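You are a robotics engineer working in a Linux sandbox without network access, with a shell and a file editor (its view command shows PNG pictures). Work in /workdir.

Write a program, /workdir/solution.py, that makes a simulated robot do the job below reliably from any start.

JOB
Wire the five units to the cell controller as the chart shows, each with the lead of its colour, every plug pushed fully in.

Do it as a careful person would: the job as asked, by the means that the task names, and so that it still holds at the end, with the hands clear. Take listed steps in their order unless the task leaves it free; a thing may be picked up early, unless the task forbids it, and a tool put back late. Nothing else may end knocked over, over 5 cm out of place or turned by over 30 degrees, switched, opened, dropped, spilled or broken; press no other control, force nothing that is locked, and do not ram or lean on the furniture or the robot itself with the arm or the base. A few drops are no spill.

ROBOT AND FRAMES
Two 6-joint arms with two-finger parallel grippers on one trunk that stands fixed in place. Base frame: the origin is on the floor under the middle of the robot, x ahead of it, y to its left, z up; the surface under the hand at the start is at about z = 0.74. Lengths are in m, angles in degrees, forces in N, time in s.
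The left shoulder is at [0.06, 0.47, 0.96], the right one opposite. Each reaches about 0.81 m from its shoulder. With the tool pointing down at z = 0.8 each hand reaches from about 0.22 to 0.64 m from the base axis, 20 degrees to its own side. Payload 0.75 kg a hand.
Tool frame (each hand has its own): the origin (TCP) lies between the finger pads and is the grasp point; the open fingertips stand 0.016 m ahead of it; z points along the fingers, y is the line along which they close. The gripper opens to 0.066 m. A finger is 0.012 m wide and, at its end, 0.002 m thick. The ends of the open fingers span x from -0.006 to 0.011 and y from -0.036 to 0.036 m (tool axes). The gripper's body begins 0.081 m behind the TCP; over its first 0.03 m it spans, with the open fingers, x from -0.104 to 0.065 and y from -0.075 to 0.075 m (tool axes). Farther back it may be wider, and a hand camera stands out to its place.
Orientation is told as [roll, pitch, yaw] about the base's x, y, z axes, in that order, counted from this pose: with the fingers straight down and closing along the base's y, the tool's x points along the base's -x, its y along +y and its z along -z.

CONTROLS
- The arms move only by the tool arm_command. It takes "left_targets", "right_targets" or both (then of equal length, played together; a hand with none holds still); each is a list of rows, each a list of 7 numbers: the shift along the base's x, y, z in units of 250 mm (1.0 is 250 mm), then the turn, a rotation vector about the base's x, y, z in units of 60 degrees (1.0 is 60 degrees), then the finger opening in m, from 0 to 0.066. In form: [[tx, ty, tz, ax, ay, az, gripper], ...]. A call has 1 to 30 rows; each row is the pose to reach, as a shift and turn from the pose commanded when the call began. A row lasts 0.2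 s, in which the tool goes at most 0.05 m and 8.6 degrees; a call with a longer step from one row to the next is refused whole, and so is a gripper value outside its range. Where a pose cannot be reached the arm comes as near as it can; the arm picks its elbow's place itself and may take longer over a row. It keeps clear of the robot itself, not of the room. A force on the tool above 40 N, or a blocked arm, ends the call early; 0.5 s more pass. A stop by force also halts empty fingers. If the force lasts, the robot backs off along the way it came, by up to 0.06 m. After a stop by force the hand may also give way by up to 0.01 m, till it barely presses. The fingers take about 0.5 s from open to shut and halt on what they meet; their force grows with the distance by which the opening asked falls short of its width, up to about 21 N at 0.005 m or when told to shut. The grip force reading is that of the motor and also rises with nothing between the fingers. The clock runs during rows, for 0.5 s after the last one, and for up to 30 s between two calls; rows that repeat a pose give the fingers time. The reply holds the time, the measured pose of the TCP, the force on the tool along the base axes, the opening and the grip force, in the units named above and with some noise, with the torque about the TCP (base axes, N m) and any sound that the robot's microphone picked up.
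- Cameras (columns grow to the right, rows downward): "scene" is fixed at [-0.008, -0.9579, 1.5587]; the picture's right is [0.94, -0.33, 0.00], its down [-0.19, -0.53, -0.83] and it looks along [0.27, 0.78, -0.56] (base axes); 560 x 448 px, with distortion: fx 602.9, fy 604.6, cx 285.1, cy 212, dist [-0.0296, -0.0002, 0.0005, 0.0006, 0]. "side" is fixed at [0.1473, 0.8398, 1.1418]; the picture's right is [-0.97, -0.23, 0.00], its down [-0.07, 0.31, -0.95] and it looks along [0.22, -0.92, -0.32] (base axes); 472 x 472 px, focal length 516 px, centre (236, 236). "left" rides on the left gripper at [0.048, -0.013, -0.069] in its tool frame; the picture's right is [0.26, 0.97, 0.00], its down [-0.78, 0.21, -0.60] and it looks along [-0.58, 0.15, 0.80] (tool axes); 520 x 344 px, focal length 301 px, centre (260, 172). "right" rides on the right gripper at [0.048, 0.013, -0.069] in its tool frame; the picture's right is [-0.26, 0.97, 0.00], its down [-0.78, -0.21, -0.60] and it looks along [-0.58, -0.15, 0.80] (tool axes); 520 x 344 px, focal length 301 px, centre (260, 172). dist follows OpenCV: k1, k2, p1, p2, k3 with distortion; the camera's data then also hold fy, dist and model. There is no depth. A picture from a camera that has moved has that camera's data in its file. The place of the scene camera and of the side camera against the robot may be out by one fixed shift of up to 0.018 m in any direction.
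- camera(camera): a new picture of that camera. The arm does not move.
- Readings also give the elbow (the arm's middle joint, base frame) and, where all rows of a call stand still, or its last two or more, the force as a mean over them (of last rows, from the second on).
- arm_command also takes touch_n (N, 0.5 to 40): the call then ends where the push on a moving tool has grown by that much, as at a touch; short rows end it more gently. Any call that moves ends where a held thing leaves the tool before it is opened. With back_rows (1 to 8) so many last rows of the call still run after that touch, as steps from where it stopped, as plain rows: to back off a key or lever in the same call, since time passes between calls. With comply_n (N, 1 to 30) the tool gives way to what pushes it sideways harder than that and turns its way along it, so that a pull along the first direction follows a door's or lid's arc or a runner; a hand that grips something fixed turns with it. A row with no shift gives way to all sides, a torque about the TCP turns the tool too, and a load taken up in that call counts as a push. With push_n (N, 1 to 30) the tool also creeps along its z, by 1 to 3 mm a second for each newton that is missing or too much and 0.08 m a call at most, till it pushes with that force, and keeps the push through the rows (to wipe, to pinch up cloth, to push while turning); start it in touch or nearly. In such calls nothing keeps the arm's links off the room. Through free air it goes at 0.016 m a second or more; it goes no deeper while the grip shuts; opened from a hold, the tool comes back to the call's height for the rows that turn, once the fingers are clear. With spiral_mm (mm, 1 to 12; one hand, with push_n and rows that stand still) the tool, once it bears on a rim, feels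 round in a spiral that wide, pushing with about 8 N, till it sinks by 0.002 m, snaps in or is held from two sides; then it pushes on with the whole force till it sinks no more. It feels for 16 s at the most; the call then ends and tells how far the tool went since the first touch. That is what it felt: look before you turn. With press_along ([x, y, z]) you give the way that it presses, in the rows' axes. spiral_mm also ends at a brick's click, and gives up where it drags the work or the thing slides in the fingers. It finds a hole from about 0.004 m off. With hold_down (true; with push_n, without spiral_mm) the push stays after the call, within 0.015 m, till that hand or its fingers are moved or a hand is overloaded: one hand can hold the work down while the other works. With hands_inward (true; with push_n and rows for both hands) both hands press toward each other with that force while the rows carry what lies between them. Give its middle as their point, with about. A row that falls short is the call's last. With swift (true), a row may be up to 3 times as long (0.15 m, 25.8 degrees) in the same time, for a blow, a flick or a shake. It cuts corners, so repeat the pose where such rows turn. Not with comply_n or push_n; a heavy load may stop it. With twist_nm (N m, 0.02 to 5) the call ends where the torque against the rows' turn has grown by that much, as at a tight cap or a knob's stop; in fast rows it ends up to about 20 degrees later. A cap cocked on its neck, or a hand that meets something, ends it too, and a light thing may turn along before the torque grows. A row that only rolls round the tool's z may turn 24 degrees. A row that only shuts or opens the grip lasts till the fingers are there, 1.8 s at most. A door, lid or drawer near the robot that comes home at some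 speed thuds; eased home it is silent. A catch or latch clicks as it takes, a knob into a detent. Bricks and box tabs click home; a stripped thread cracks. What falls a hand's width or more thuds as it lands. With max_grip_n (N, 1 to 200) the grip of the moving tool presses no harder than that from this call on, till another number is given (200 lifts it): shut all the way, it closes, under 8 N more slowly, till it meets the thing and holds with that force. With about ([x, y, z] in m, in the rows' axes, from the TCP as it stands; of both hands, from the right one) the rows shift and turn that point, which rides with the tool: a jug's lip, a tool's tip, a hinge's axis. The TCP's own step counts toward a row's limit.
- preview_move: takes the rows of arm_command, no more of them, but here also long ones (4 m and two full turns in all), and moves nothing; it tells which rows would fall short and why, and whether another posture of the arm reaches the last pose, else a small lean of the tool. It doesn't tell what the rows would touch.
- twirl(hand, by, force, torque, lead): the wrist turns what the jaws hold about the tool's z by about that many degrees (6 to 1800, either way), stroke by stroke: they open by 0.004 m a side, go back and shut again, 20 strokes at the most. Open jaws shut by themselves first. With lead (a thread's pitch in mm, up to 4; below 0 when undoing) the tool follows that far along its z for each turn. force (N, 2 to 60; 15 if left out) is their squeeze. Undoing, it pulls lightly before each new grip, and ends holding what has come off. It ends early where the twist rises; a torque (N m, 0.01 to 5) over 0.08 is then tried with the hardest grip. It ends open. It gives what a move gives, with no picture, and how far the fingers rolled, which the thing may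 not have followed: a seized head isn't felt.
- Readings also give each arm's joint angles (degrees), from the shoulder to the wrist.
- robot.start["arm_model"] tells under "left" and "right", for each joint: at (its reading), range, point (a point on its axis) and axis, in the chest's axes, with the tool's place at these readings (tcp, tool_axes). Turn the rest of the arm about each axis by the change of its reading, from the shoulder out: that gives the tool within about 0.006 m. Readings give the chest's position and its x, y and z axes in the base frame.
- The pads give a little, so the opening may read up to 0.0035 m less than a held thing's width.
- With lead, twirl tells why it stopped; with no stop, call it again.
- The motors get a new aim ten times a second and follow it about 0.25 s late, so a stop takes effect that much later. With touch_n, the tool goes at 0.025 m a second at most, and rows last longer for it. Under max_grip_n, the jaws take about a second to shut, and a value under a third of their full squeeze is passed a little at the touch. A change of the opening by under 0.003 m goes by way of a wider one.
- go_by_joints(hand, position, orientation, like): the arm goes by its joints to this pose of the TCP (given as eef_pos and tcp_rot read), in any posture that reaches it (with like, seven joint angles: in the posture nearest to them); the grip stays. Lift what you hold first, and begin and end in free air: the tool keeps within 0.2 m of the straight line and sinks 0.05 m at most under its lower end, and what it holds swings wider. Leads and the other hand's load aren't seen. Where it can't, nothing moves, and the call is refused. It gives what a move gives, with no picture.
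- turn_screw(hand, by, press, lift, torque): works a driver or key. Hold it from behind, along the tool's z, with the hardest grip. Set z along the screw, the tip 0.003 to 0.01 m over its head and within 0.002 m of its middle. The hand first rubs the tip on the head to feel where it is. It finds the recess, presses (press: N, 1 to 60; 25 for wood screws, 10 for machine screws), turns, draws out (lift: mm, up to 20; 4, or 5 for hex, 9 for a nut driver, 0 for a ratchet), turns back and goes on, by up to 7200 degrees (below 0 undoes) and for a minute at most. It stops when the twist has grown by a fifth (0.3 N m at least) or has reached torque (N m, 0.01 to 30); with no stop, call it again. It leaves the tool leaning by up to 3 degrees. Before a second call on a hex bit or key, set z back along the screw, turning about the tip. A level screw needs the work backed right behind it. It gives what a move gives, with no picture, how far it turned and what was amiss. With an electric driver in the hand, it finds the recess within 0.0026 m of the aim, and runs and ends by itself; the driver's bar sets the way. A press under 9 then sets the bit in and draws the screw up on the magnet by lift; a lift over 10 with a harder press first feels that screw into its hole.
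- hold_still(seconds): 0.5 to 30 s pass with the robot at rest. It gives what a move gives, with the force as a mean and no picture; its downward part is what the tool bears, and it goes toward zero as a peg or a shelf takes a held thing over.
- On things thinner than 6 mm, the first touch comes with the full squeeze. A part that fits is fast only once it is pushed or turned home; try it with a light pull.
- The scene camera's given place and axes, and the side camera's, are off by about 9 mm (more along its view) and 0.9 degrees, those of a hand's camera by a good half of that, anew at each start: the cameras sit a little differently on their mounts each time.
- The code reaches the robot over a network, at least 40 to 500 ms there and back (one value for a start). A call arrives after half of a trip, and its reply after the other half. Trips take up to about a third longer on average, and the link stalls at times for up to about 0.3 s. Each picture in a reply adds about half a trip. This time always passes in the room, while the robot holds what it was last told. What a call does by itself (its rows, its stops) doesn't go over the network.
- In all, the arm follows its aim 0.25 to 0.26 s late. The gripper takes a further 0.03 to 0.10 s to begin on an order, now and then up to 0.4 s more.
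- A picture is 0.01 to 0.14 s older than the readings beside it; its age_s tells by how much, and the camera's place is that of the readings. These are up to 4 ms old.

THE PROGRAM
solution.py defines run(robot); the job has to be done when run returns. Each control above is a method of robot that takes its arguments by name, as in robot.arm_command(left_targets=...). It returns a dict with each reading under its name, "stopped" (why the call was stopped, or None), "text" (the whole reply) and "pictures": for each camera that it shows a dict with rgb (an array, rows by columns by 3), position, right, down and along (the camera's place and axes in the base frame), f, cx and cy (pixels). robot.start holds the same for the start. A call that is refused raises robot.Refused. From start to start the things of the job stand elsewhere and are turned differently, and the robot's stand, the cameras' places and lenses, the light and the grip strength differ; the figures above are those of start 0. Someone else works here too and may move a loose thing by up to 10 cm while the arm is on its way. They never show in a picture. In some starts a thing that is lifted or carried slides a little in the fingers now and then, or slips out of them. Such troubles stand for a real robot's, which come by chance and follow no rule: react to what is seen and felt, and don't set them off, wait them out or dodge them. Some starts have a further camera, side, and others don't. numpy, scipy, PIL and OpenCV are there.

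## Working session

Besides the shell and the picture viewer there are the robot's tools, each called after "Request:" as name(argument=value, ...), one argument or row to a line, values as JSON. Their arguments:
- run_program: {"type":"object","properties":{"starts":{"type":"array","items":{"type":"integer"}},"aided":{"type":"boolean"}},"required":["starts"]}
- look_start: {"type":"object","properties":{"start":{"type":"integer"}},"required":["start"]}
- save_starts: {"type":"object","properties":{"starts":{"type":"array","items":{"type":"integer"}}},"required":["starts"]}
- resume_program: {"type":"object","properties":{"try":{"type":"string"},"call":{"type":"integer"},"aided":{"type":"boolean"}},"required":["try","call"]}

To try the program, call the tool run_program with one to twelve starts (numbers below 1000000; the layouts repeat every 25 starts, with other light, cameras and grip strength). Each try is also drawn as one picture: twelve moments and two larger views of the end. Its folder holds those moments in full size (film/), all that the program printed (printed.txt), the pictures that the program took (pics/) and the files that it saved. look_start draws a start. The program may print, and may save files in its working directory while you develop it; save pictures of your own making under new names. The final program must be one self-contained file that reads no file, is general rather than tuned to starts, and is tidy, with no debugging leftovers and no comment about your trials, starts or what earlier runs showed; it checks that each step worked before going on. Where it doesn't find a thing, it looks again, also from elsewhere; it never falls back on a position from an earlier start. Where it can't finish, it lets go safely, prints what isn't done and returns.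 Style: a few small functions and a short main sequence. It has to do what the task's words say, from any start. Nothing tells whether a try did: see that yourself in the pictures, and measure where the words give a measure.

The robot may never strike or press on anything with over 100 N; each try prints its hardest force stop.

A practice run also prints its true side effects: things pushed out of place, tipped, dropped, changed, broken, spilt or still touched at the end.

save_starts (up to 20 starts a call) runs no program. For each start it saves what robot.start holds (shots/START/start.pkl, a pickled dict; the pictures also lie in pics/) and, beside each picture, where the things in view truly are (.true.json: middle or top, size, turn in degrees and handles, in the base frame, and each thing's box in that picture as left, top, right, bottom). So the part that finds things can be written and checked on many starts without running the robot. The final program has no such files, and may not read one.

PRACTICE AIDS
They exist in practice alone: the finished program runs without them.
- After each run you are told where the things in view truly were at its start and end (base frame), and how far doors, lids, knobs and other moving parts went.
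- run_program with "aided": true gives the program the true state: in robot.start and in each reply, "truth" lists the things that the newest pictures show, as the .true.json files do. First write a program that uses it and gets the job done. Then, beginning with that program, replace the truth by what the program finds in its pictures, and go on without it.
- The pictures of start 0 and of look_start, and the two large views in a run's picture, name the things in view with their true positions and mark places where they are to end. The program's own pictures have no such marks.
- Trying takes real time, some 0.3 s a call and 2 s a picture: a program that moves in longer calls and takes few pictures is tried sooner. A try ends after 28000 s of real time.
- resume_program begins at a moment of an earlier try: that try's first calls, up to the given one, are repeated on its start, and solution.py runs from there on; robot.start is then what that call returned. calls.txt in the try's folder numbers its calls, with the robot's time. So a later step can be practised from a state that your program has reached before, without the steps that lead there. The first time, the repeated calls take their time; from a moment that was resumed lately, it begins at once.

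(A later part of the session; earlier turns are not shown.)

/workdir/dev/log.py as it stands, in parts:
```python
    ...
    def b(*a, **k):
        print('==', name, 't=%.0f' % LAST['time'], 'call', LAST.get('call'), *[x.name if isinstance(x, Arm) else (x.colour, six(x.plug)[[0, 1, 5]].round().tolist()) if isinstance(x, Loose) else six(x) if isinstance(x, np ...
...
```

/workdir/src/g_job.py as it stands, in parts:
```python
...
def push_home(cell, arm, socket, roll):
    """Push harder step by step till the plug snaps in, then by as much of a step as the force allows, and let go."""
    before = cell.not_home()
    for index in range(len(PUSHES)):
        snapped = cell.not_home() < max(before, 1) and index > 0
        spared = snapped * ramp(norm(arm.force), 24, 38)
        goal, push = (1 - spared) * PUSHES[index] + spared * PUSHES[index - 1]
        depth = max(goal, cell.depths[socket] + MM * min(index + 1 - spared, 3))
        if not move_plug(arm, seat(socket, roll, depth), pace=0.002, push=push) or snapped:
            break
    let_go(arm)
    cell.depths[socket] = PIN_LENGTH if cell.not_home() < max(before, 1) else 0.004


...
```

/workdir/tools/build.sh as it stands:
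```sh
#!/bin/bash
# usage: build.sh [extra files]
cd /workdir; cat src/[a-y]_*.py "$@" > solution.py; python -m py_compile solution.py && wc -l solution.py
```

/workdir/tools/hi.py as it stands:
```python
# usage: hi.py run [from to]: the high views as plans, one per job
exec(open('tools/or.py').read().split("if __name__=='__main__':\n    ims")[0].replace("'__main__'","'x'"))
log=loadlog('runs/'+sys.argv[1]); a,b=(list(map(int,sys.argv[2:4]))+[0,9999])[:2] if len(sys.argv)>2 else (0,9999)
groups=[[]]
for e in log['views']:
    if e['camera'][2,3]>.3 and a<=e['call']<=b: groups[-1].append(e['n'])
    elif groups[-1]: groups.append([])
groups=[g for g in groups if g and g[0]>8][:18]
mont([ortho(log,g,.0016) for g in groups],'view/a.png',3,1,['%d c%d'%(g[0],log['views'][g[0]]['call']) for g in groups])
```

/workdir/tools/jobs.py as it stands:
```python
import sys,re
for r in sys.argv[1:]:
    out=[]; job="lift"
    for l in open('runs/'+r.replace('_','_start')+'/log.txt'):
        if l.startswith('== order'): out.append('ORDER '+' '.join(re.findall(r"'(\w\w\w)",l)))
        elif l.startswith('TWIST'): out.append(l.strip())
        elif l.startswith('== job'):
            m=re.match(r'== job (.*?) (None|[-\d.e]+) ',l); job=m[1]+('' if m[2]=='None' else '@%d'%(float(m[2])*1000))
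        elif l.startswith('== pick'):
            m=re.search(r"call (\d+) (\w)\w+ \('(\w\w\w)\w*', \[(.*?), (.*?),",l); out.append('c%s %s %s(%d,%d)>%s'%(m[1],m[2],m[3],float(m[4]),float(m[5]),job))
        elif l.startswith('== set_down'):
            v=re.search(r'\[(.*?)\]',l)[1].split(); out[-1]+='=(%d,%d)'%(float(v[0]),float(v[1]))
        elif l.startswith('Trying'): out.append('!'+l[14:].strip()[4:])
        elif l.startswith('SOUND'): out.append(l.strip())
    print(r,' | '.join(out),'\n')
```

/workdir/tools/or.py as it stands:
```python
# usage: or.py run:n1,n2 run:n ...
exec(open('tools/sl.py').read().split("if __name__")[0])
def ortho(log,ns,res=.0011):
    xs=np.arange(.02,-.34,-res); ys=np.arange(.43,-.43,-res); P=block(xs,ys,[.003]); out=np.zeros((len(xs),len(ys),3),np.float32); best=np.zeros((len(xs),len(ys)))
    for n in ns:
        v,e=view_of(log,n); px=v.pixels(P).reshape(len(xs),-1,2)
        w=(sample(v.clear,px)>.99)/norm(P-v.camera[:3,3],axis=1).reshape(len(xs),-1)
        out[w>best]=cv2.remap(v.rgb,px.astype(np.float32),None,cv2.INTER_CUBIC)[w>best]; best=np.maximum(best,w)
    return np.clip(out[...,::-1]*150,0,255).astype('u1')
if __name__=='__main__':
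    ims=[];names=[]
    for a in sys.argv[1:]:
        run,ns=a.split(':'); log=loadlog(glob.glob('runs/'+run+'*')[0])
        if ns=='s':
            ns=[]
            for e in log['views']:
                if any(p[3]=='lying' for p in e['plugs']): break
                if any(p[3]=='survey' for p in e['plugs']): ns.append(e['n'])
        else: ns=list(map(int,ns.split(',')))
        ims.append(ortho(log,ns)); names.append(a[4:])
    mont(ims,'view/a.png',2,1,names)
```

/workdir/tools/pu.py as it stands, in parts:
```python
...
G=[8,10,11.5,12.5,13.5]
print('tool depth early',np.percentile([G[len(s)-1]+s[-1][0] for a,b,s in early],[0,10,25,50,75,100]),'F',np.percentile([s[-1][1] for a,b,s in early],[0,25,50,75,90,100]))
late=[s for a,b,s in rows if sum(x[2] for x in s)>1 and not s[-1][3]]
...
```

Request:
run_program(
  starts=[319,310,313,321,322,323,324,333,345,331,328,347],
)

```text
start 319: the program ran to its end; ended at 883 s after 618 calls; force stops 0; side effects: none; picture: runs/032_start319/film.png
truly, at the start (base frame, m): blue lead middle [0.335, 0.27, 0.743]; blue plug middle [0.469, 0.295, 0.747], turned -94.0 degrees; blue plug middle [0.464, 0.226, 0.747], turned -94.0 degrees; red lead middle [0.346, 0.136, 0.743]; red plug middle [0.478, 0.173, 0.747], turned -89.0 degrees; red plug middle [0.479, 0.103, 0.747], turned -89.0 degrees; black lead middle [0.376, -0.139, 0.743]; black plug middle [0.46, -0.032, 0.748], turned -54.0 degrees; black plug middle [0.503, -0.088, 0.747], turned -53.0 degrees; yellow lead middle [0.348, -0.102, 0.743]; yellow plug middle [0.474, -0.156, 0.747], turned -127.0 degrees; yellow plug middle [0.43, -0.21, 0.747], turned -131.0 degrees; green lead middle [0.273, -0.377, 0.743]; green plug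 middle [0.384, -0.298, 0.747], turned -69.0 degrees; green plug middle [0.408, -0.363, 0.747], turned -69.0 degrees; wiring chart middle [0.743, -0.024, 0.873], turned -83.0 degrees
truly, at the end (base frame, m): blue lead middle [0.415, -0.076, 0.758]; blue plug middle [0.531, 0.055, 0.782], turned -90.0 degrees; blue plug middle [0.531, -0.22, 0.782], turned -90.0 degrees; red lead middle [0.405, 0.196, 0.757]; red plug middle [0.531, 0.3, 0.782], turned -90.0 degrees; red plug middle [0.531, 0.105, 0.782], turned -90.0 degrees; black lead middle [0.432, -0.206, 0.773]; black plug middle [0.53, -0.045, 0.781], turned 91.0 degrees; black plug middle [0.531, -0.37, 0.782], turned 90.0 degrees; yellow lead middle [0.406, 0.111, 0.756]; yellow plug middle [0.53, 0.195, 0.781], turned -90.0 degrees; yellow plug middle [0.531, 0.005, 0.781], turned -91.0 degrees; green lead middle [0.403, -0.211, 0.754]; green plug middle [0.531, -0.145, 0.781], turned -90.0 degrees; green plug middle [0.53, -0.295, 0.781], turned -90.0 degrees
truly, parts that move: brown mailer right inner wall turns from 90 (shut) to 0 (open) degrees: 0 at the start, 0 to 0 on the way, 0 at the end
[36] TWIST 2.0 16 ['black', 'yellow'] 1
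[617] CHECKED 0 [] {'24 V': 10.0, 'SUPPLY': 10.0, 'STOP': 9.1, 'OUT 3': 9.6, 'LAMP': 9.4, 'OUT 1': 9.8, 'IN 2': 9.9, 'HORN': 10.0, 'IN 1': 10.0, 'DOOR': 10.0}
sim s 883 calls 618 real s 958 cpu 59

start 310: the program ran to its end; ended at 812 s after 518 calls; force stops 0; side effects: none; picture: runs/032_start310/film.png
truly, at the start (base frame, m): blue lead middle [0.278, 0.19, 0.744]; blue plug middle [0.355, 0.307, 0.747], turned -51.0 degrees; blue plug middle [0.401, 0.242, 0.748], turned -42.0 degrees; red lead middle [0.357, 0.128, 0.743]; red plug middle [0.489, 0.166, 0.747], turned -89.0 degrees; red plug middle [0.489, 0.096, 0.747], turned -89.0 degrees; black lead middle [0.364, -0.001, 0.743]; black plug middle [0.5, 0.008, 0.747], turned -101.0 degrees; black plug middle [0.486, -0.061, 0.747], turned -101.0 degrees; yellow lead middle [0.378, -0.167, 0.746]; yellow plug middle [0.512, -0.182, 0.747], turned -113.0 degrees; yellow plug middle [0.485, -0.246, 0.747], turned -113.0 degrees; green lead middle [0.286, -0.257, 0.743]; green plug middle [0.42, -0.232, 0.747], turned -94.0 degrees; green plug middle [0.415, -0.301, 0.747], turned -94.0 degrees
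truly, at the end (base frame, m): blue lead middle [0.414, -0.078, 0.758]; blue plug middle [0.531, 0.055, 0.781], turned -90.0 degrees; blue plug middle [0.53, -0.22, 0.781], turned -90.0 degrees; red lead middle [0.405, 0.198, 0.757]; red plug middle [0.53, 0.3, 0.781], turned -91.0 degrees; red plug middle [0.531, 0.105, 0.782], turned -91.0 degrees; black lead middle [0.425, -0.207, 0.76]; black plug middle [0.531, -0.045, 0.782], turned -90.0 degrees; black plug middle [0.531, -0.37, 0.782], turned -90.0 degrees; yellow lead middle [0.407, 0.091, 0.759]; yellow plug middle [0.53, 0.196, 0.782], turned -92.0 degrees; yellow plug middle [0.53, 0.005, 0.781], turned -89.0 degrees; green lead middle [0.404, -0.233, 0.754]; green plug middle [0.53, -0.145, 0.781], turned -89.0 degrees; green plug middle [0.53, -0.295, 0.781], turned -90.0 degrees
truly, parts that move: brown mailer right inner wall turns from 90 (shut) to 0 (open) degrees: 0 at the start, 0 to 0 on the way, 0 at the end
[40] TWIST 0.0 18 ['blue', 'red'] 2
[496] CHECKED 0 [] {'24 V': 10.0, 'SUPPLY': 10.0, 'OUT 1': 8.4, 'IN 2': 9.7, 'STOP': 9.0, 'LAMP': 10.0, 'OUT 3': 9.3, 'HORN': 10.0, 'IN 1': 9.7, 'DOOR': 10.0}
[517] CHECKED 0 [] {'24 V': 10.0, 'SUPPLY': 9.7, 'OUT 1': 8.8, 'IN 2': 9.5, 'STOP': 9.2, 'LAMP': 10.0, 'OUT 3': 9.3, 'HORN': 10.0, 'IN 1': 9.7, 'DOOR': 10.0}
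sim s 812 calls 518 real s 823 cpu 50

start 313: the program ran to its end; ended at 792 s after 600 calls; force stops 0; side effects: none; picture: runs/032_start313/film.png
truly, at the start (base frame, m): blue lead middle [0.356, 0.252, 0.743]; blue plug middle [0.46, 0.339, 0.747], turned -65.0 degrees; blue plug middle [0.491, 0.276, 0.747], turned -64.0 degrees; red lead middle [0.313, 0.218, 0.743]; red plug middle [0.448, 0.203, 0.748], turned -109.0 degrees; red plug middle [0.423, 0.138, 0.747], turned -111.0 degrees; black lead middle [0.373, 0.0, 0.743]; black plug middle [0.476, 0.018, 0.747], turned -62.0 degrees; black plug middle [0.509, -0.044, 0.747], turned -62.0 degrees; yellow lead middle [0.285, -0.056, 0.743]; yellow plug middle [0.419, -0.081, 0.747], turned -115.0 degrees; yellow plug middle [0.389, -0.144, 0.747], turned -115.0 degrees; green lead middle [0.343, -0.348, 0.743]; green plug middle [0.437, -0.249, 0.747], turned -58.0 degrees; green plug middle [0.474, -0.309, 0.747], turned -58.0 degrees
truly, at the end (base frame, m): blue lead middle [0.414, -0.029, 0.758]; blue plug middle [0.53, 0.105, 0.781], turned -90.0 degrees; blue plug middle [0.53, -0.17, 0.781], turned -90.0 degrees; red lead middle [0.405, 0.247, 0.756]; red plug middle [0.53, 0.35, 0.781], turned -91.0 degrees; red plug middle [0.53, 0.155, 0.781], turned -91.0 degrees; black lead middle [0.428, -0.149, 0.76]; black plug middle [0.531, 0.005, 0.782], turned -90.0 degrees; black plug middle [0.53, -0.32, 0.781], turned -90.0 degrees; yellow lead middle [0.405, 0.144, 0.756]; yellow plug middle [0.53, 0.245, 0.781], turned -90.0 degrees; yellow plug middle [0.531, 0.055, 0.782], turned -90.0 degrees; green lead middle [0.403, -0.163, 0.754]; green plug middle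 [0.53, -0.095, 0.781], turned -89.0 degrees; green plug middle [0.53, -0.245, 0.781], turned -90.0 degrees
truly, parts that move: brown mailer right inner wall turns from 90 (shut) to 0 (open) degrees: 0 at the start, 0 to 0 on the way, 0 at the end
[32] TWIST 2.0 14 ['blue', 'red'] 1
[578] CHECKED 0 [] {'24 V': 9.4, 'SUPPLY': 9.3, 'IN 2': 9.7, 'STOP': 8.4, 'OUT 3': 9.1, 'LAMP': 9.5, 'OUT 1': 10.0, 'HORN': 10.0, 'IN 1': 9.5, 'DOOR': 9.2}
[599] CHECKED 0 [] {'24 V': 9.6, 'SUPPLY': 9.2, 'IN 2': 9.6, 'STOP': 8.5, 'OUT 3': 9.2, 'LAMP': 9.5, 'OUT 1': 10.0, 'HORN': 10.0, 'IN 1': 9.4, 'DOOR': 9.0}
sim s 792 calls 600 real s 915 cpu 53

start 321: the program ran to its end; ended at 827 s after 592 calls; force stops 1, the hardest at 40 N; side effects: none; picture: runs/032_start321/film.png
truly, at the start (base frame, m): blue lead middle [0.344, 0.194, 0.743]; blue plug middle [0.443, 0.288, 0.747], turned -61.0 degrees; blue plug middle [0.476, 0.226, 0.747], turned -61.0 degrees; red lead middle [0.27, 0.022, 0.743]; red plug middle [0.396, 0.059, 0.747], turned -89.0 degrees; red plug middle [0.407, -0.008, 0.747], turned -93.0 degrees; black lead middle [0.366, -0.001, 0.743]; black plug middle [0.502, 0.013, 0.747], turned -99.0 degrees; black plug middle [0.49, -0.056, 0.747], turned -98.0 degrees; yellow lead middle [0.339, -0.199, 0.743]; yellow plug middle [0.459, -0.133, 0.747], turned -76.0 degrees; yellow plug middle [0.476, -0.201, 0.747], turned -76.0 degrees; green lead middle [0.264, -0.234, 0.743]; green plug middle [0.387, -0.291, 0.748], turned -128.0 degrees; green plug middle [0.344, -0.345, 0.747], turned -128.0 degrees
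truly, at the end (base frame, m): blue lead middle [0.415, -0.076, 0.757]; blue plug middle [0.53, 0.055, 0.781], turned -91.0 degrees; blue plug middle [0.53, -0.22, 0.781], turned -90.0 degrees; red lead middle [0.405, 0.207, 0.757]; red plug middle [0.53, 0.3, 0.782], turned -90.0 degrees; red plug middle [0.53, 0.105, 0.782], turned -91.0 degrees; black lead middle [0.427, -0.205, 0.759]; black plug middle [0.53, -0.044, 0.782], turned -92.0 degrees; black plug middle [0.531, -0.37, 0.782], turned -90.0 degrees; yellow lead middle [0.405, 0.104, 0.756]; yellow plug middle [0.53, 0.195, 0.781], turned -90.0 degrees; yellow plug middle [0.53, 0.005, 0.782], turned -88.0 degrees; green lead middle [0.403, -0.211, 0.753]; green plug middle [0.53, -0.145, 0.781], turned -89.0 degrees; green plug middle [0.53, -0.295, 0.781], turned -89.0 degrees
truly, parts that move: brown mailer right inner wall turns from 90 (shut) to 0 (open) degrees: 0 at the start, 0 to 0 on the way, 0 at the end
[32] TWIST 1.0 14 ['red', 'black'] 1
[457] STOP stopped in row 3 (left hand): the force on the tool passed its limit at 40 N (the readings are from after the stop); the commanded pose is now the measured one
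[591] CHECKED 0 [] {'SUPPLY': 9.9, '24 V': 9.9, 'STOP': 9.1, 'OUT 3': 9.3, 'LAMP': 10.0, 'OUT 1': 8.9, 'IN 2': 9.0, 'HORN': 10.0, 'IN 1': 8.8, 'DOOR': 9.9}
sim s 827 calls 592 real s 906 cpu 54

start 322: the program ran to its end; ended at 899 s after 585 calls; force stops 1, the hardest at 40 N; side effects: none; picture: runs/032_start322/film.png
truly, at the start (base frame, m): blue lead middle [0.278, 0.138, 0.743]; blue plug middle [0.369, 0.239, 0.747], turned -57.0 degrees; blue plug middle [0.407, 0.18, 0.747], turned -57.0 degrees; red lead middle [0.362, 0.101, 0.743]; red plug middle [0.498, 0.093, 0.747], turned -108.0 degrees; red plug middle [0.476, 0.027, 0.747], turned -108.0 degrees; black lead middle [0.369, -0.056, 0.743]; black plug middle [0.5, -0.016, 0.747], turned -88.0 degrees; black plug middle [0.502, -0.086, 0.747], turned -88.0 degrees; yellow lead middle [0.29, -0.164, 0.743]; yellow plug middle [0.426, -0.166, 0.747], turned -106.0 degrees; yellow plug middle [0.407, -0.233, 0.747], turned -106.0 degrees; green lead middle [0.386, -0.447, 0.743]; green plug middle [0.47, -0.339, 0.747], turned -53.0 degrees; green plug middle [0.512, -0.395, 0.747], turned -53.0 degrees
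truly, at the end (base frame, m): blue lead middle [0.414, -0.132, 0.757]; blue plug middle [0.53, 0.005, 0.782], turned -89.0 degrees; blue plug middle [0.531, -0.27, 0.781], turned -90.0 degrees; red lead middle [0.416, 0.14, 0.762]; red plug middle [0.53, 0.25, 0.782], turned 90.0 degrees; red plug middle [0.531, 0.055, 0.782], turned -90.0 degrees; black lead middle [0.426, -0.257, 0.759]; black plug middle [0.531, -0.095, 0.782], turned -89.0 degrees; black plug middle [0.531, -0.42, 0.781], turned -90.0 degrees; yellow lead middle [0.405, 0.06, 0.756]; yellow plug middle [0.53, 0.146, 0.781], turned -91.0 degrees; yellow plug middle [0.53, -0.045, 0.781], turned -89.0 degrees; green lead middle [0.403, -0.264, 0.754]; green plug middle [0.53, -0.195, 0.781], turned -89.0 degrees; green plug middle [0.531, -0.345, 0.781], turned -90.0 degrees
truly, parts that move: brown mailer right inner wall turns from 90 (shut) to 0 (open) degrees: 0 at the start, 0 to 0 on the way, 0 at the end
[32] TWIST -2.0 14 ['blue', 'red'] 1
[541] STOP stopped in row 4 (left hand): the force on the tool passed its limit at 40 N (the readings are from after the stop); the commanded pose is now the measured one
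[584] CHECKED 0 [] {'24 V': 10.0, 'SUPPLY': 10.0, 'STOP': 9.2, 'OUT 3': 9.0, 'LAMP': 9.7, 'OUT 1': 10.0, 'IN 2': 9.0, 'HORN': 10.0, 'IN 1': 10.0, 'DOOR': 9.8}
sim s 899 calls 585 real s 945 cpu 56

start 323: the program ran to its end; ended at 855 s after 595 calls; force stops 0; side effects: none; picture: runs/032_start323/film.png
truly, at the start (base frame, m): blue lead middle [0.314, 0.199, 0.744]; blue plug middle [0.415, 0.292, 0.747], turned -61.0 degrees; blue plug middle [0.445, 0.23, 0.747], turned -64.0 degrees; red lead middle [0.29, 0.118, 0.745]; red plug middle [0.415, 0.166, 0.748], turned -82.0 degrees; red plug middle [0.428, 0.097, 0.747], turned -86.0 degrees; black lead middle [0.361, 0.106, 0.743]; black plug middle [0.497, 0.129, 0.747], turned -96.0 degrees; black plug middle [0.486, 0.06, 0.747], turned -91.0 degrees; yellow lead middle [0.298, -0.175, 0.743]; yellow plug middle [0.428, -0.134, 0.747], turned -87.0 degrees; yellow plug middle [0.431, -0.204, 0.747], turned -87.0 degrees; green lead middle [0.36, -0.274, 0.743]; green plug middle [0.502, -0.257, 0.747], turned -117.0 degrees; green plug middle [0.47, -0.319, 0.747], turned -117.0 degrees; wiring chart middle [0.724, -0.04, 0.873], turned -92.0 degrees
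truly, at the end (base frame, m): blue lead middle [0.415, -0.076, 0.757]; blue plug middle [0.53, 0.055, 0.781], turned -91.0 degrees; blue plug middle [0.53, -0.22, 0.781], turned -89.0 degrees; red lead middle [0.405, 0.198, 0.756]; red plug middle [0.53, 0.3, 0.781], turned -90.0 degrees; red plug middle [0.53, 0.105, 0.781], turned -91.0 degrees; black lead middle [0.427, -0.208, 0.757]; black plug middle [0.531, -0.045, 0.781], turned -89.0 degrees; black plug middle [0.53, -0.37, 0.781], turned -90.0 degrees; yellow lead middle [0.405, 0.094, 0.756]; yellow plug middle [0.53, 0.195, 0.781], turned -91.0 degrees; yellow plug middle [0.531, 0.005, 0.782], turned -91.0 degrees; green lead middle [0.407, -0.239, 0.753]; green plug middle [0.53, -0.145, 0.781], turned -90.0 degrees; green plug middle [0.53, -0.295, 0.781], turned -89.0 degrees
truly, parts that move: brown mailer right inner wall turns from 90 (shut) to 0 (open) degrees: 0 at the start, 0 to 0 on the way, 0 at the end
[34] TWIST 1.0 15 ['red', 'black'] 1
[594] CHECKED 0 [] {'24 V': 9.6, 'SUPPLY': 9.9, 'OUT 3': 9.4, 'LAMP': 9.5, 'HORN': 10.0, 'OUT 1': 9.0, 'IN 2': 9.7, 'STOP': 8.9, 'IN 1': 9.6, 'DOOR': 9.6}
sim s 855 calls 595 real s 993 cpu 57

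start 324: the program ran to its end; ended at 945 s after 625 calls; force stops 0; side effects: none; picture: runs/032_start324/film.png
truly, at the start (base frame, m): blue lead middle [0.268, 0.22, 0.743]; blue plug middle [0.346, 0.33, 0.748], turned -44.0 degrees; blue plug middle [0.392, 0.277, 0.747], turned -52.0 degrees; red lead middle [0.309, 0.235, 0.743]; red plug middle [0.443, 0.211, 0.747], turned -116.0 degrees; red plug middle [0.413, 0.147, 0.747], turned -113.0 degrees; black lead middle [0.369, -0.017, 0.743]; black plug middle [0.492, 0.039, 0.747], turned -85.0 degrees; black plug middle [0.504, -0.031, 0.747], turned -81.0 degrees; yellow lead middle [0.316, -0.042, 0.744]; yellow plug middle [0.447, -0.08, 0.747], turned -120.0 degrees; yellow plug middle [0.411, -0.14, 0.747], turned -119.0 degrees; green lead middle [0.385, -0.17, 0.743]; green plug middle [0.517, -0.201, 0.747], turned -119.0 degrees; green plug middle [0.485, -0.264, 0.747], turned -119.0 degrees
truly, at the end (base frame, m): blue lead middle [0.414, -0.028, 0.758]; blue plug middle [0.53, 0.105, 0.781], turned -90.0 degrees; blue plug middle [0.53, -0.17, 0.781], turned -90.0 degrees; red lead middle [0.406, 0.262, 0.756]; red plug middle [0.531, 0.35, 0.782], turned -91.0 degrees; red plug middle [0.531, 0.155, 0.781], turned -90.0 degrees; black lead middle [0.426, -0.16, 0.759]; black plug middle [0.531, 0.005, 0.782], turned -89.0 degrees; black plug middle [0.531, -0.32, 0.782], turned -90.0 degrees; yellow lead middle [0.405, 0.143, 0.755]; yellow plug middle [0.53, 0.245, 0.781], turned -90.0 degrees; yellow plug middle [0.53, 0.055, 0.781], turned -91.0 degrees; green lead middle [0.403, -0.179, 0.754]; green plug middle [0.531, -0.095, 0.782], turned -90.0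 degrees; green plug middle [0.53, -0.245, 0.781], turned -89.0 degrees
truly, parts that move: brown mailer right inner wall turns from 90 (shut) to 0 (open) degrees: 0 at the start, 0 to 0 on the way, 0 at the end
[40] TWIST -2.0 18 ['blue', 'red'] 1
[46] TWIST 1.0 21 ['yellow', 'green'] 1
[134] Trying again: the yellow plug could not be gripped
[624] CHECKED 0 [] {'SUPPLY': 10.0, '24 V': 10.0, 'LAMP': 9.8, 'OUT 3': 9.9, 'HORN': 10.0, 'OUT 1': 9.7, 'IN 2': 9.4, 'STOP': 8.7, 'IN 1': 9.5, 'DOOR': 9.6}
sim s 945 calls 625 real s 996 cpu 63

start 333: the program ran to its end; ended at 924 s after 629 calls; force stops 0; side effects: none; picture: runs/032_start333/film.png
truly, at the start (base frame, m): blue lead middle [0.312, 0.369, 0.743]; blue plug middle [0.447, 0.351, 0.747], turned -113.0 degrees; blue plug middle [0.42, 0.286, 0.747], turned -113.0 degrees; red lead middle [0.298, 0.202, 0.743]; red plug middle [0.431, 0.232, 0.747], turned -92.0 degrees; red plug middle [0.429, 0.162, 0.747], turned -92.0 degrees; black lead middle [0.374, 0.095, 0.743]; black plug middle [0.517, 0.108, 0.747], turned -120.0 degrees; black plug middle [0.482, 0.047, 0.747], turned -120.0 degrees; yellow lead middle [0.376, -0.086, 0.743]; yellow plug middle [0.489, -0.009, 0.747], turned -70.0 degrees; yellow plug middle [0.513, -0.075, 0.747], turned -71.0 degrees; green lead middle [0.361, -0.205, 0.743]; green plug middle [0.496, -0.184, 0.747], turned -96.0 degrees; green plug middle [0.488, -0.254, 0.747], turned -96.0 degrees
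truly, at the end (base frame, m): blue lead middle [0.415, -0.024, 0.757]; blue plug middle [0.53, 0.105, 0.781], turned -91.0 degrees; blue plug middle [0.53, -0.17, 0.781], turned -90.0 degrees; red lead middle [0.405, 0.246, 0.756]; red plug middle [0.53, 0.35, 0.781], turned -90.0 degrees; red plug middle [0.53, 0.155, 0.781], turned -91.0 degrees; black lead middle [0.428, -0.165, 0.758]; black plug middle [0.531, 0.005, 0.782], turned -89.0 degrees; black plug middle [0.531, -0.32, 0.782], turned -90.0 degrees; yellow lead middle [0.406, 0.154, 0.755]; yellow plug middle [0.531, 0.245, 0.782], turned -90.0 degrees; yellow plug middle [0.53, 0.055, 0.781], turned -91.0 degrees; green lead middle [0.404, -0.177, 0.754]; green plug middle [0.531, -0.095, 0.782], turned -90.0 degrees; green plug middle [0.53, -0.245, 0.781], turned -90.0 degrees
truly, parts that move: brown mailer right inner wall turns from 90 (shut) to 0 (open) degrees: 0 at the start, 0 to 0 on the way, 0 at the end
[38] TWIST None 17 ['yellow', 'green'] 1
[73] TWIST 2.0 28 ['yellow', 'green'] 1
[429] Trying again: the yellow plug could not be gripped
[628] CHECKED 0 [] {'LAMP': 10.0, 'OUT 3': 9.8, 'HORN': 10.0, '24 V': 10.0, 'SUPPLY': 9.8, 'STOP': 9.2, 'IN 2': 9.6, 'OUT 1': 10.0, 'IN 1': 10.0, 'DOOR': 9.9}
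sim s 924 calls 629 real s 991 cpu 69

start 345: the program ran to its end; ended at 1009 s after 615 calls; force stops 1, the hardest at 40 N; side effects: none; picture: runs/032_start345/film.png
truly, at the start (base frame, m): blue lead middle [0.362, 0.303, 0.743]; blue plug middle [0.499, 0.296, 0.747], turned -107.0 degrees; blue plug middle [0.476, 0.231, 0.747], turned -112.0 degrees; red lead middle [0.392, 0.189, 0.744]; red plug middle [0.522, 0.157, 0.747], turned -117.0 degrees; red plug middle [0.492, 0.094, 0.747], turned -116.0 degrees; black lead middle [0.325, 0.014, 0.743]; black plug middle [0.46, -0.009, 0.747], turned -115.0 degrees; black plug middle [0.43, -0.073, 0.747], turned -115.0 degrees; yellow lead middle [0.374, -0.133, 0.744]; yellow plug middle [0.51, -0.134, 0.747], turned -106.0 degrees; yellow plug middle [0.491, -0.201, 0.747], turned -105.0 degrees; green lead middle [0.364, -0.215, 0.743]; green plug middle [0.493, -0.257, 0.747], turned -123.0 degrees; green plug middle [0.455, -0.316, 0.747], turned -123.0 degrees
truly, at the end (base frame, m): blue lead middle [0.414, -0.081, 0.759]; blue plug middle [0.53, 0.055, 0.781], turned -90.0 degrees; blue plug middle [0.53, -0.22, 0.781], turned -89.0 degrees; red lead middle [0.405, 0.199, 0.756]; red plug middle [0.531, 0.3, 0.782], turned -90.0 degrees; red plug middle [0.53, 0.105, 0.781], turned -90.0 degrees; black lead middle [0.431, -0.204, 0.759]; black plug middle [0.53, -0.044, 0.782], turned -92.0 degrees; black plug middle [0.53, -0.37, 0.781], turned -90.0 degrees; yellow lead middle [0.407, 0.086, 0.755]; yellow plug middle [0.531, 0.195, 0.781], turned -90.0 degrees; yellow plug middle [0.53, 0.005, 0.781], turned -89.0 degrees; green lead middle [0.403,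 -0.227, 0.755]; green plug middle [0.53, -0.145, 0.781], turned -89.0 degrees; green plug middle [0.53, -0.295, 0.781], turned -90.0 degrees
truly, parts that move: brown mailer right inner wall turns from 90 (shut) to 0 (open) degrees: 0 at the start, 0 to 0 on the way, 0 at the end
[321] Trying again: the yellow plug could not be gripped
[337] Trying again: the yellow plug could not be gripped
[354] Trying again: the yellow plug could not be gripped
[369] Trying again: the yellow plug had to be moved by its lead
[540] STOP stopped in row 4 (left hand): the force on the tool passed its limit at 40 N (the readings are from after the stop); the commanded pose is now the measured one
[593] CHECKED 0 [] {'24 V': 10.0, 'SUPPLY': 10.0, 'LAMP': 10.0, 'OUT 3': 9.5, 'OUT 1': 9.1, 'IN 2': 9.7, 'STOP': 8.3, 'HORN': 10.0, 'IN 1': 9.7, 'DOOR': 9.8}
[614] CHECKED 0 [] {'24 V': 10.0, 'SUPPLY': 9.8, 'LAMP': 10.0, 'OUT 3': 9.4, 'OUT 1': 9.0, 'IN 2': 9.8, 'STOP': 9.1, 'HORN': 10.0, 'IN 1': 9.8, 'DOOR': 9.9}
sim s 1008 calls 615 real s 1054 cpu 57

start 331: the program ran to its end; ended at 818 s after 599 calls; force stops 0; side effects: none; picture: runs/032_start331/film.png
truly, at the start (base frame, m): blue lead middle [0.3, 0.402, 0.743]; blue plug middle [0.436, 0.402, 0.747], turned -105.0 degrees; blue plug middle [0.418, 0.335, 0.747], turned -105.0 degrees; red lead middle [0.365, 0.149, 0.743]; red plug middle [0.461, 0.245, 0.747], turned -59.0 degrees; red plug middle [0.496, 0.187, 0.747], turned -64.0 degrees; black lead middle [0.373, 0.081, 0.744]; black plug middle [0.508, 0.102, 0.747], turned -98.0 degrees; black plug middle [0.5, 0.032, 0.747], turned -96.0 degrees; yellow lead middle [0.3, 0.029, 0.744]; yellow plug middle [0.427, 0.073, 0.747], turned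 -85.0 degrees; yellow plug middle [0.436, 0.004, 0.747], turned -87.0 degrees; green lead middle [0.383, -0.087, 0.743]; green plug middle [0.519, -0.078, 0.747], turned -101.0 degrees; green plug middle [0.505, -0.147, 0.747], turned -101.0 degrees
truly, at the end (base frame, m): blue lead middle [0.416, 0.027, 0.757]; blue plug middle [0.53, 0.155, 0.781], turned -90.0 degrees; blue plug middle [0.53, -0.12, 0.781], turned -89.0 degrees; red lead middle [0.405, 0.295, 0.756]; red plug middle [0.53, 0.4, 0.781], turned -90.0 degrees; red plug middle [0.531, 0.205, 0.781], turned -90.0 degrees; black lead middle [0.426, -0.107, 0.758]; black plug middle [0.531, 0.055, 0.782], turned -90.0 degrees; black plug middle [0.531, -0.27, 0.781], turned -90.0 degrees; yellow lead middle [0.405, 0.21, 0.756]; yellow plug middle [0.531, 0.295, 0.782], turned -90.0 degrees; yellow plug middle [0.53, 0.105, 0.781], turned -90.0 degrees; green lead middle [0.404, -0.113, 0.754]; green plug middle [0.53, -0.045, 0.781], turned -89.0 degrees; green plug middle [0.53, -0.195, 0.781], turned -89.0 degrees
truly, parts that move: brown mailer right inner wall turns from 90 (shut) to 0 (open) degrees: 0 at the start, 0 to 0 on the way, 0 at the end
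[38] TWIST -1.0 17 ['black', 'yellow'] 1
[345] Trying again: the yellow plug hangs nose down
[351] Trying again: the yellow plug is not where it was
[358] Trying again: the yellow plug is not where it was
[375] Trying again: the yellow plug had to be moved by its lead
[598] CHECKED 0 [] {'24 V': 10.0, 'SUPPLY': 9.5, 'OUT 3': 9.2, 'LAMP': 9.6, 'STOP': 8.8, 'IN 2': 9.8, 'OUT 1': 9.9, 'HORN': 10.0, 'IN 1': 9.9, 'DOOR': 10.0}
sim s 818 calls 599 real s 907 cpu 63

start 328: the program ran to its end; ended at 1069 s after 596 calls; force stops 2, the hardest at 40 N; side effects: none; picture: runs/032_start328/film.png
truly, at the start (base frame, m): blue lead middle [0.31, 0.21, 0.744]; blue plug middle [0.429, 0.275, 0.747], turned -76.0 degrees; blue plug middle [0.447, 0.207, 0.747], turned -78.0 degrees; red lead middle [0.336, 0.151, 0.743]; red plug middle [0.468, 0.116, 0.747], turned -120.0 degrees; red plug middle [0.432, 0.055, 0.747], turned -119.0 degrees; black lead middle [0.385, -0.117, 0.744]; black plug middle [0.499, -0.047, 0.747], turned -71.0 degrees; black plug middle [0.521, -0.113, 0.747], turned -71.0 degrees; yellow lead middle [0.275, -0.107, 0.742]; yellow plug middle [0.406, -0.07, 0.747], turned -89.0 degrees; yellow plug middle [0.407, -0.14, 0.747], turned -89.0 degrees; green lead middle [0.337, -0.448, 0.743]; green plug middle [0.422, -0.341, 0.747], turned -53.0 degrees; green plug middle [0.464, -0.397, 0.747], turned -53.0 degrees; wiring chart middle [0.76, 0.036, 0.873], turned -82.0 degrees
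truly, at the end (base frame, m): blue lead middle [0.415, -0.126, 0.758]; blue plug middle [0.531, 0.005, 0.781], turned -90.0 degrees; blue plug middle [0.53, -0.27, 0.781], turned -90.0 degrees; red lead middle [0.405, 0.145, 0.756]; red plug middle [0.53, 0.25, 0.781], turned -90.0 degrees; red plug middle [0.53, 0.055, 0.781], turned -90.0 degrees; black lead middle [0.426, -0.254, 0.758]; black plug middle [0.531, -0.095, 0.782], turned -91.0 degrees; black plug middle [0.53, -0.42, 0.781], turned -90.0 degrees; yellow lead middle [0.405, 0.058, 0.756]; yellow plug middle [0.53, 0.146, 0.781], turned -92.0 degrees; yellow plug middle [0.53, -0.044, 0.782], turned -93.0 degrees; green lead middle [0.403, -0.264, 0.753]; green plug middle [0.53, -0.195, 0.781], turned -90.0 degrees; green plug middle [0.53, -0.345, 0.781], turned -90.0 degrees
[42] TWIST 1.0 19 ['black', 'yellow'] 1
[344] STOP stopped in row 6 (left hand): the force on the tool passed its limit at 40 N (the readings are from after the stop); the commanded pose is now the measured one
[406] STOP stopped in row 3 (right hand): the force on the tool passed its limit at 40 N (the readings are from after the stop); the commanded pose is now the measured one
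[574] CHECKED 0 [] {'24 V': 9.7, 'SUPPLY': 10.0, 'OUT 3': 9.3, 'LAMP': 9.6, 'STOP': 8.8, 'IN 2': 10.0, 'OUT 1': 8.0, 'HORN': 10.0, 'IN 1': 10.0, 'DOOR': 9.7}
[595] CHECKED 0 [] {'24 V': 9.7, 'SUPPLY': 10.0, 'OUT 3': 9.3, 'LAMP': 9.9, 'STOP': 8.8, 'IN 2': 10.0, 'OUT 1': 8.6, 'HORN': 10.0, 'IN 1': 10.0, 'DOOR': 9.8}
sim s 1068 calls 596 real s 1104 cpu 59

start 347: the program ran to its end; ended at 976 s after 623 calls; force stops 0; side effects: none; picture: runs/032_start347/film.png
truly, at the start (base frame, m): blue lead middle [0.278, 0.138, 0.743]; blue plug middle [0.369, 0.239, 0.747], turned -57.0 degrees; blue plug middle [0.407, 0.18, 0.747], turned -57.0 degrees; red lead middle [0.362, 0.101, 0.743]; red plug middle [0.498, 0.093, 0.747], turned -108.0 degrees; red plug middle [0.476, 0.027, 0.747], turned -108.0 degrees; black lead middle [0.369, -0.056, 0.743]; black plug middle [0.5, -0.017, 0.747], turned -88.0 degrees; black plug middle [0.502, -0.087, 0.747], turned -88.0 degrees; yellow lead middle [0.29, -0.164, 0.743]; yellow plug middle [0.426, -0.166, 0.747], turned -106.0 degrees; yellow plug middle [0.407, -0.233, 0.747], turned -106.0 degrees; green lead middle [0.386, -0.447, 0.743]; green plug middle [0.47, -0.34, 0.747], turned -53.0 degrees; green plug middle [0.512, -0.396, 0.747], turned -53.0 degrees; wiring chart middle [0.749, -0.083, 0.873], turned -88.0 degrees
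truly, at the end (base frame, m): blue lead middle [0.437, -0.139, 0.766]; blue plug middle [0.531, 0.005, 0.782], turned -90.0 degrees; blue plug middle [0.53, -0.27, 0.781], turned 37.0 degrees; red lead middle [0.445, 0.161, 0.763]; red plug middle [0.53, 0.055, 0.782], turned -88.0 degrees; red plug middle [0.531, 0.25, 0.782], turned -90.0 degrees; black lead middle [0.426, -0.256, 0.758]; black plug middle [0.531, -0.095, 0.782], turned -91.0 degrees; black plug middle [0.53, -0.42, 0.781], turned -90.0 degrees; yellow lead middle [0.405, 0.059, 0.755]; yellow plug middle [0.53, 0.145, 0.781], turned -90.0 degrees; yellow plug middle [0.53, -0.045, 0.781], turned -89.0 degrees; green lead middle [0.403, -0.265, 0.753]; green plug middle [0.53, -0.195, 0.781], turned -89.0 degrees; green plug middle [0.53, -0.345, 0.781], turned -90.0 degrees
truly, parts that move: brown mailer right inner wall turns from 90 (shut) to 0 (open) degrees: 0 at the start, 0 to 0 on the way, 0 at the end
[32] TWIST -2.0 14 ['blue', 'red'] 1
[600] CHECKED 0 [] {'SUPPLY': 10.0, '24 V': 9.6, 'OUT 3': 8.8, 'LAMP': 9.6, 'OUT 1': 8.0, 'STOP': 9.2, 'IN 2': 9.2, 'HORN': 10.0, 'IN 1': 10.0, 'DOOR': 9.6}
[622] CHECKED 0 [] {'SUPPLY': 10.0, '24 V': 9.9, 'OUT 3': 8.9, 'LAMP': 9.7, 'OUT 1': 10.0, 'STOP': 9.6, 'IN 2': 9.3, 'HORN': 10.0, 'IN 1': 10.0, 'DOOR': 9.6}
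sim s 975 calls 623 real s 1088 cpu 62
```

```bash
cd /workdir && python tools/pu.py | grep "^032"; python tools/jobs.py 032_347; python tools/hi.py 032_start347; python - <<'EOF'
import cv2
a=cv2.imread('/workdir/view/a.png'); b=cv2.imread('/workdir/runs/032_start347/film.png')[600:]
import numpy as np
a=a[:678]; b=cv2.resize(b,(a.shape[1],int(b.shape[0]*a.shape[1]/b.shape[1])))
cv2.imwrite('/workdir/view/a.png',np.vstack([a,b]))
EOF
```

```text
032_347 TWIST -2.0 14 ['blue', 'red'] 1 | c42 l red(-47,162)>SUPPLY@214=(-152,184) | c66 l blu(-140,249)>DOOR@141=(-202,99) | c89 l red(-151,176)>SUPPLY@49=(-185,37) | ORDER red gre yel bla blu | c112 l blu(-177,309)>IN@1000=(-190,411) | c135 l blu(-202,83)>DOOR@356=(-190,356) | c158 l red(-112,150)>SUPPLY | c199 l red(-229,270)>24 V | c234 r yel(-119,-95)>STOP@158=(-210,144) | c258 r yel(-131,-160)>IN@2000=(-190,105) | c280 r gre(-75,-270)>OUT@3000 | c312 r gre(-32,-325)>LAMP | c347 r bla(-42,-16)>HORN@-80=(-90,-80) | c368 r bla(-44,54)>OUT@1000 | c398 l yel(-208,144)>STOP | c427 r yel(-185,106)>IN@2000 | c457 r bla(-88,-78)>HORN | c491 l blu(-190,370)>DOOR@19=(-210,34) | c515 l blu(-180,410)>IN@1000 | c546 r blu(-220,32)>DOOR 
Traceback (most recent call last):
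  File "/workdir/tools/pu.py", line 19, in <module>
    print('stops');[print(a,b,fmt(s)) for a,b,s in rows if s[-1][3]]
                                                           ~^^^^
IndexError: list index out of range
```

View /workdir/view/a.png

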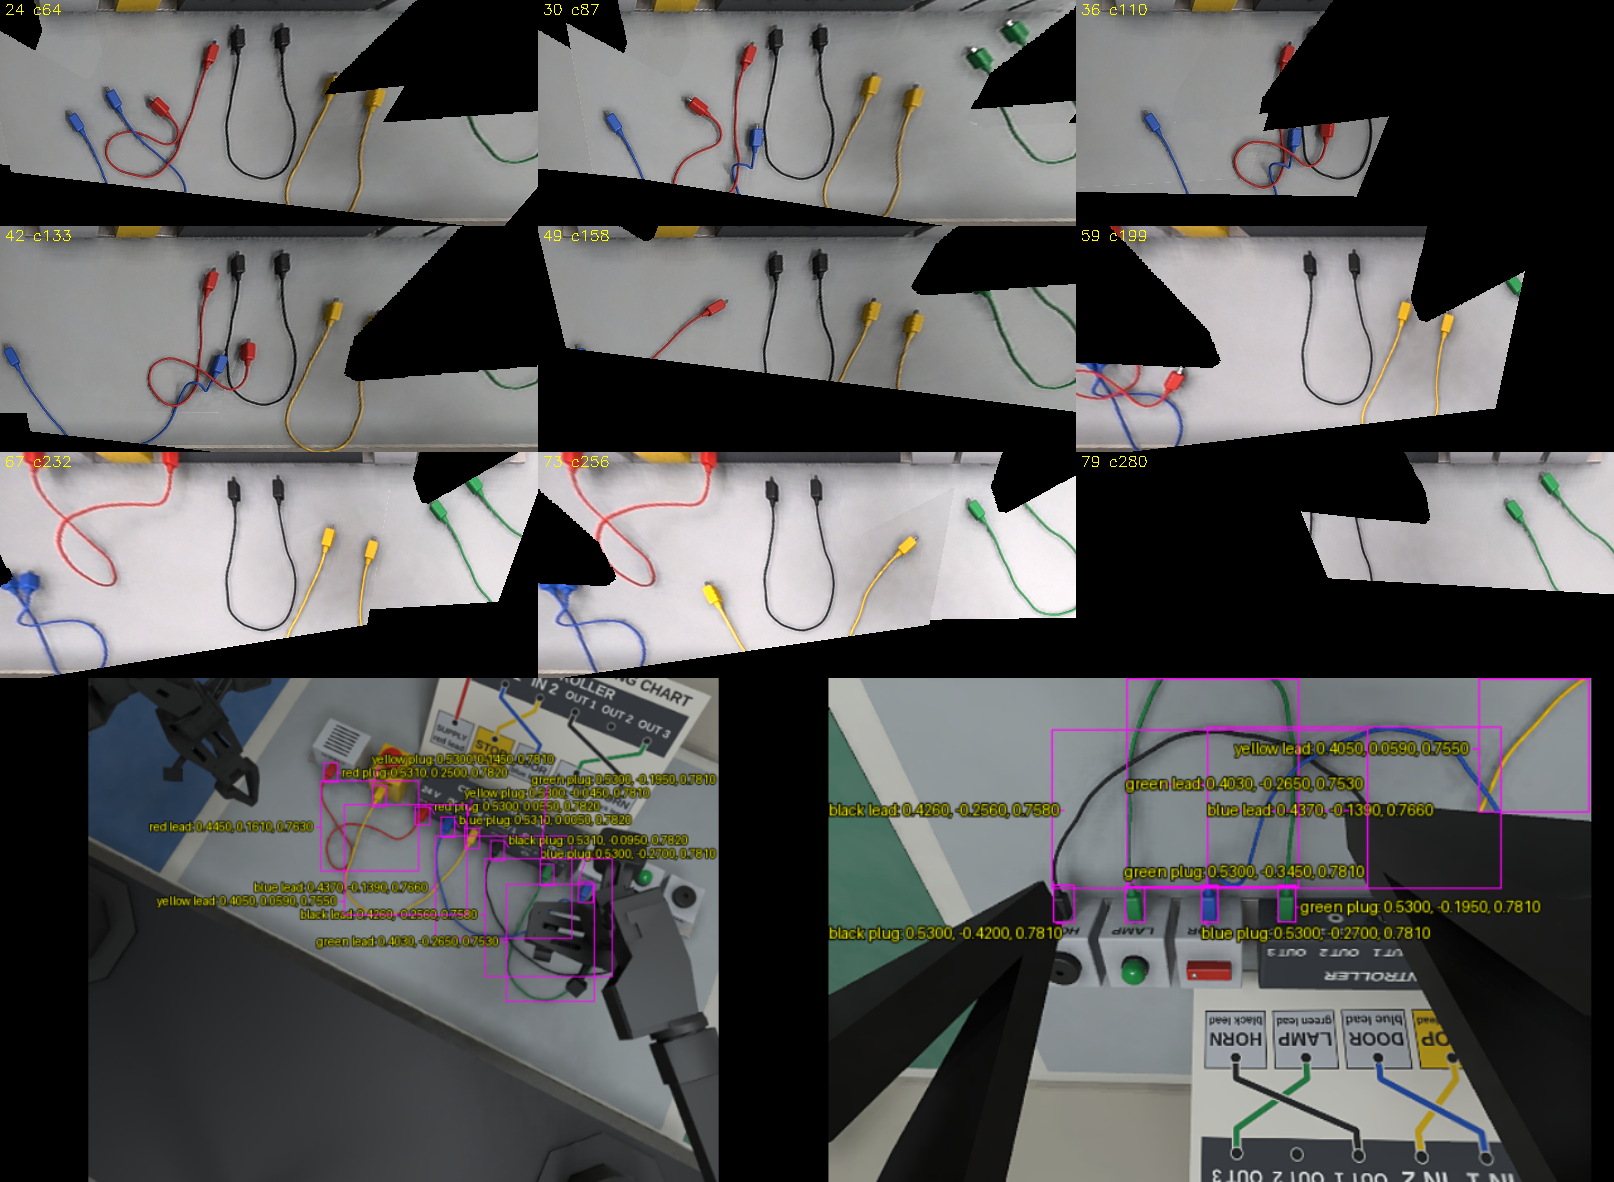

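```bash
cd /workdir && sed -i 's/(STOPPED)? (\\d+) /(STOPPED)? ([\\d.]+) /' tools/pu.py && sed -i "s/<'024'/<'032'/; s/^print('tool depth early'/if early: print('tool depth early'/" tools/pu.py && python tools/pu.py; grep -B3 -h "^STOP" runs/032_*/log.txt | grep "==" | cut -c1-80
```

```text
121
stops
032321 left IN 2 -20 -0.7/26 -1.9/32 -1.7/24s -2.6/2s!
032322 left IN 1 -20 2.5/30 2.1/37s 2.0/12s!
032328 left STOP 0 -4.6/29 -5.3/39 -6.0/37 -6.6/2!
032328 right IN 2 10 -0.4/25s -2.1/8s!
032345 left IN 1 -10 -3.4/32 -3.2/25s -3.2/6s!
no push after snap 1 Counter({'left 24 V': 1})
tool depth early [11.2 11.2 11.2 11.2 11.2 11.2] F [25.01159731 25.01159731 25.01159731 25.01159731 25.01159731 25.01159731]
tool depth late [ 8.2   9.04  9.5  10.1  10.75 12.4 ] dF [-24.11633838  -1.62357541   5.15437116   8.57391835  12.45552338
  18.3554857   20.13368384]
== push_home t=722 call 404 right IN 2 10
```

```bash
cd /workdir && sed -i 's/ramp(norm(arm.force), 24, 38)/ramp(norm(arm.force), 21, 37)/' src/g_job.py && tools/build.sh && mkdir -p old/v32 && cp -r src/* old/v32/ && cp solution.py old/final_v32.py && awk 'length>120' solution.py | wc -l && grep -n "open(\|pickle\|truth" solution.py; md5sum solution.py
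```

```text
1848 solution.py
0
f9b7cc5bc7f867e20e0f711de83bec06  solution.py
```

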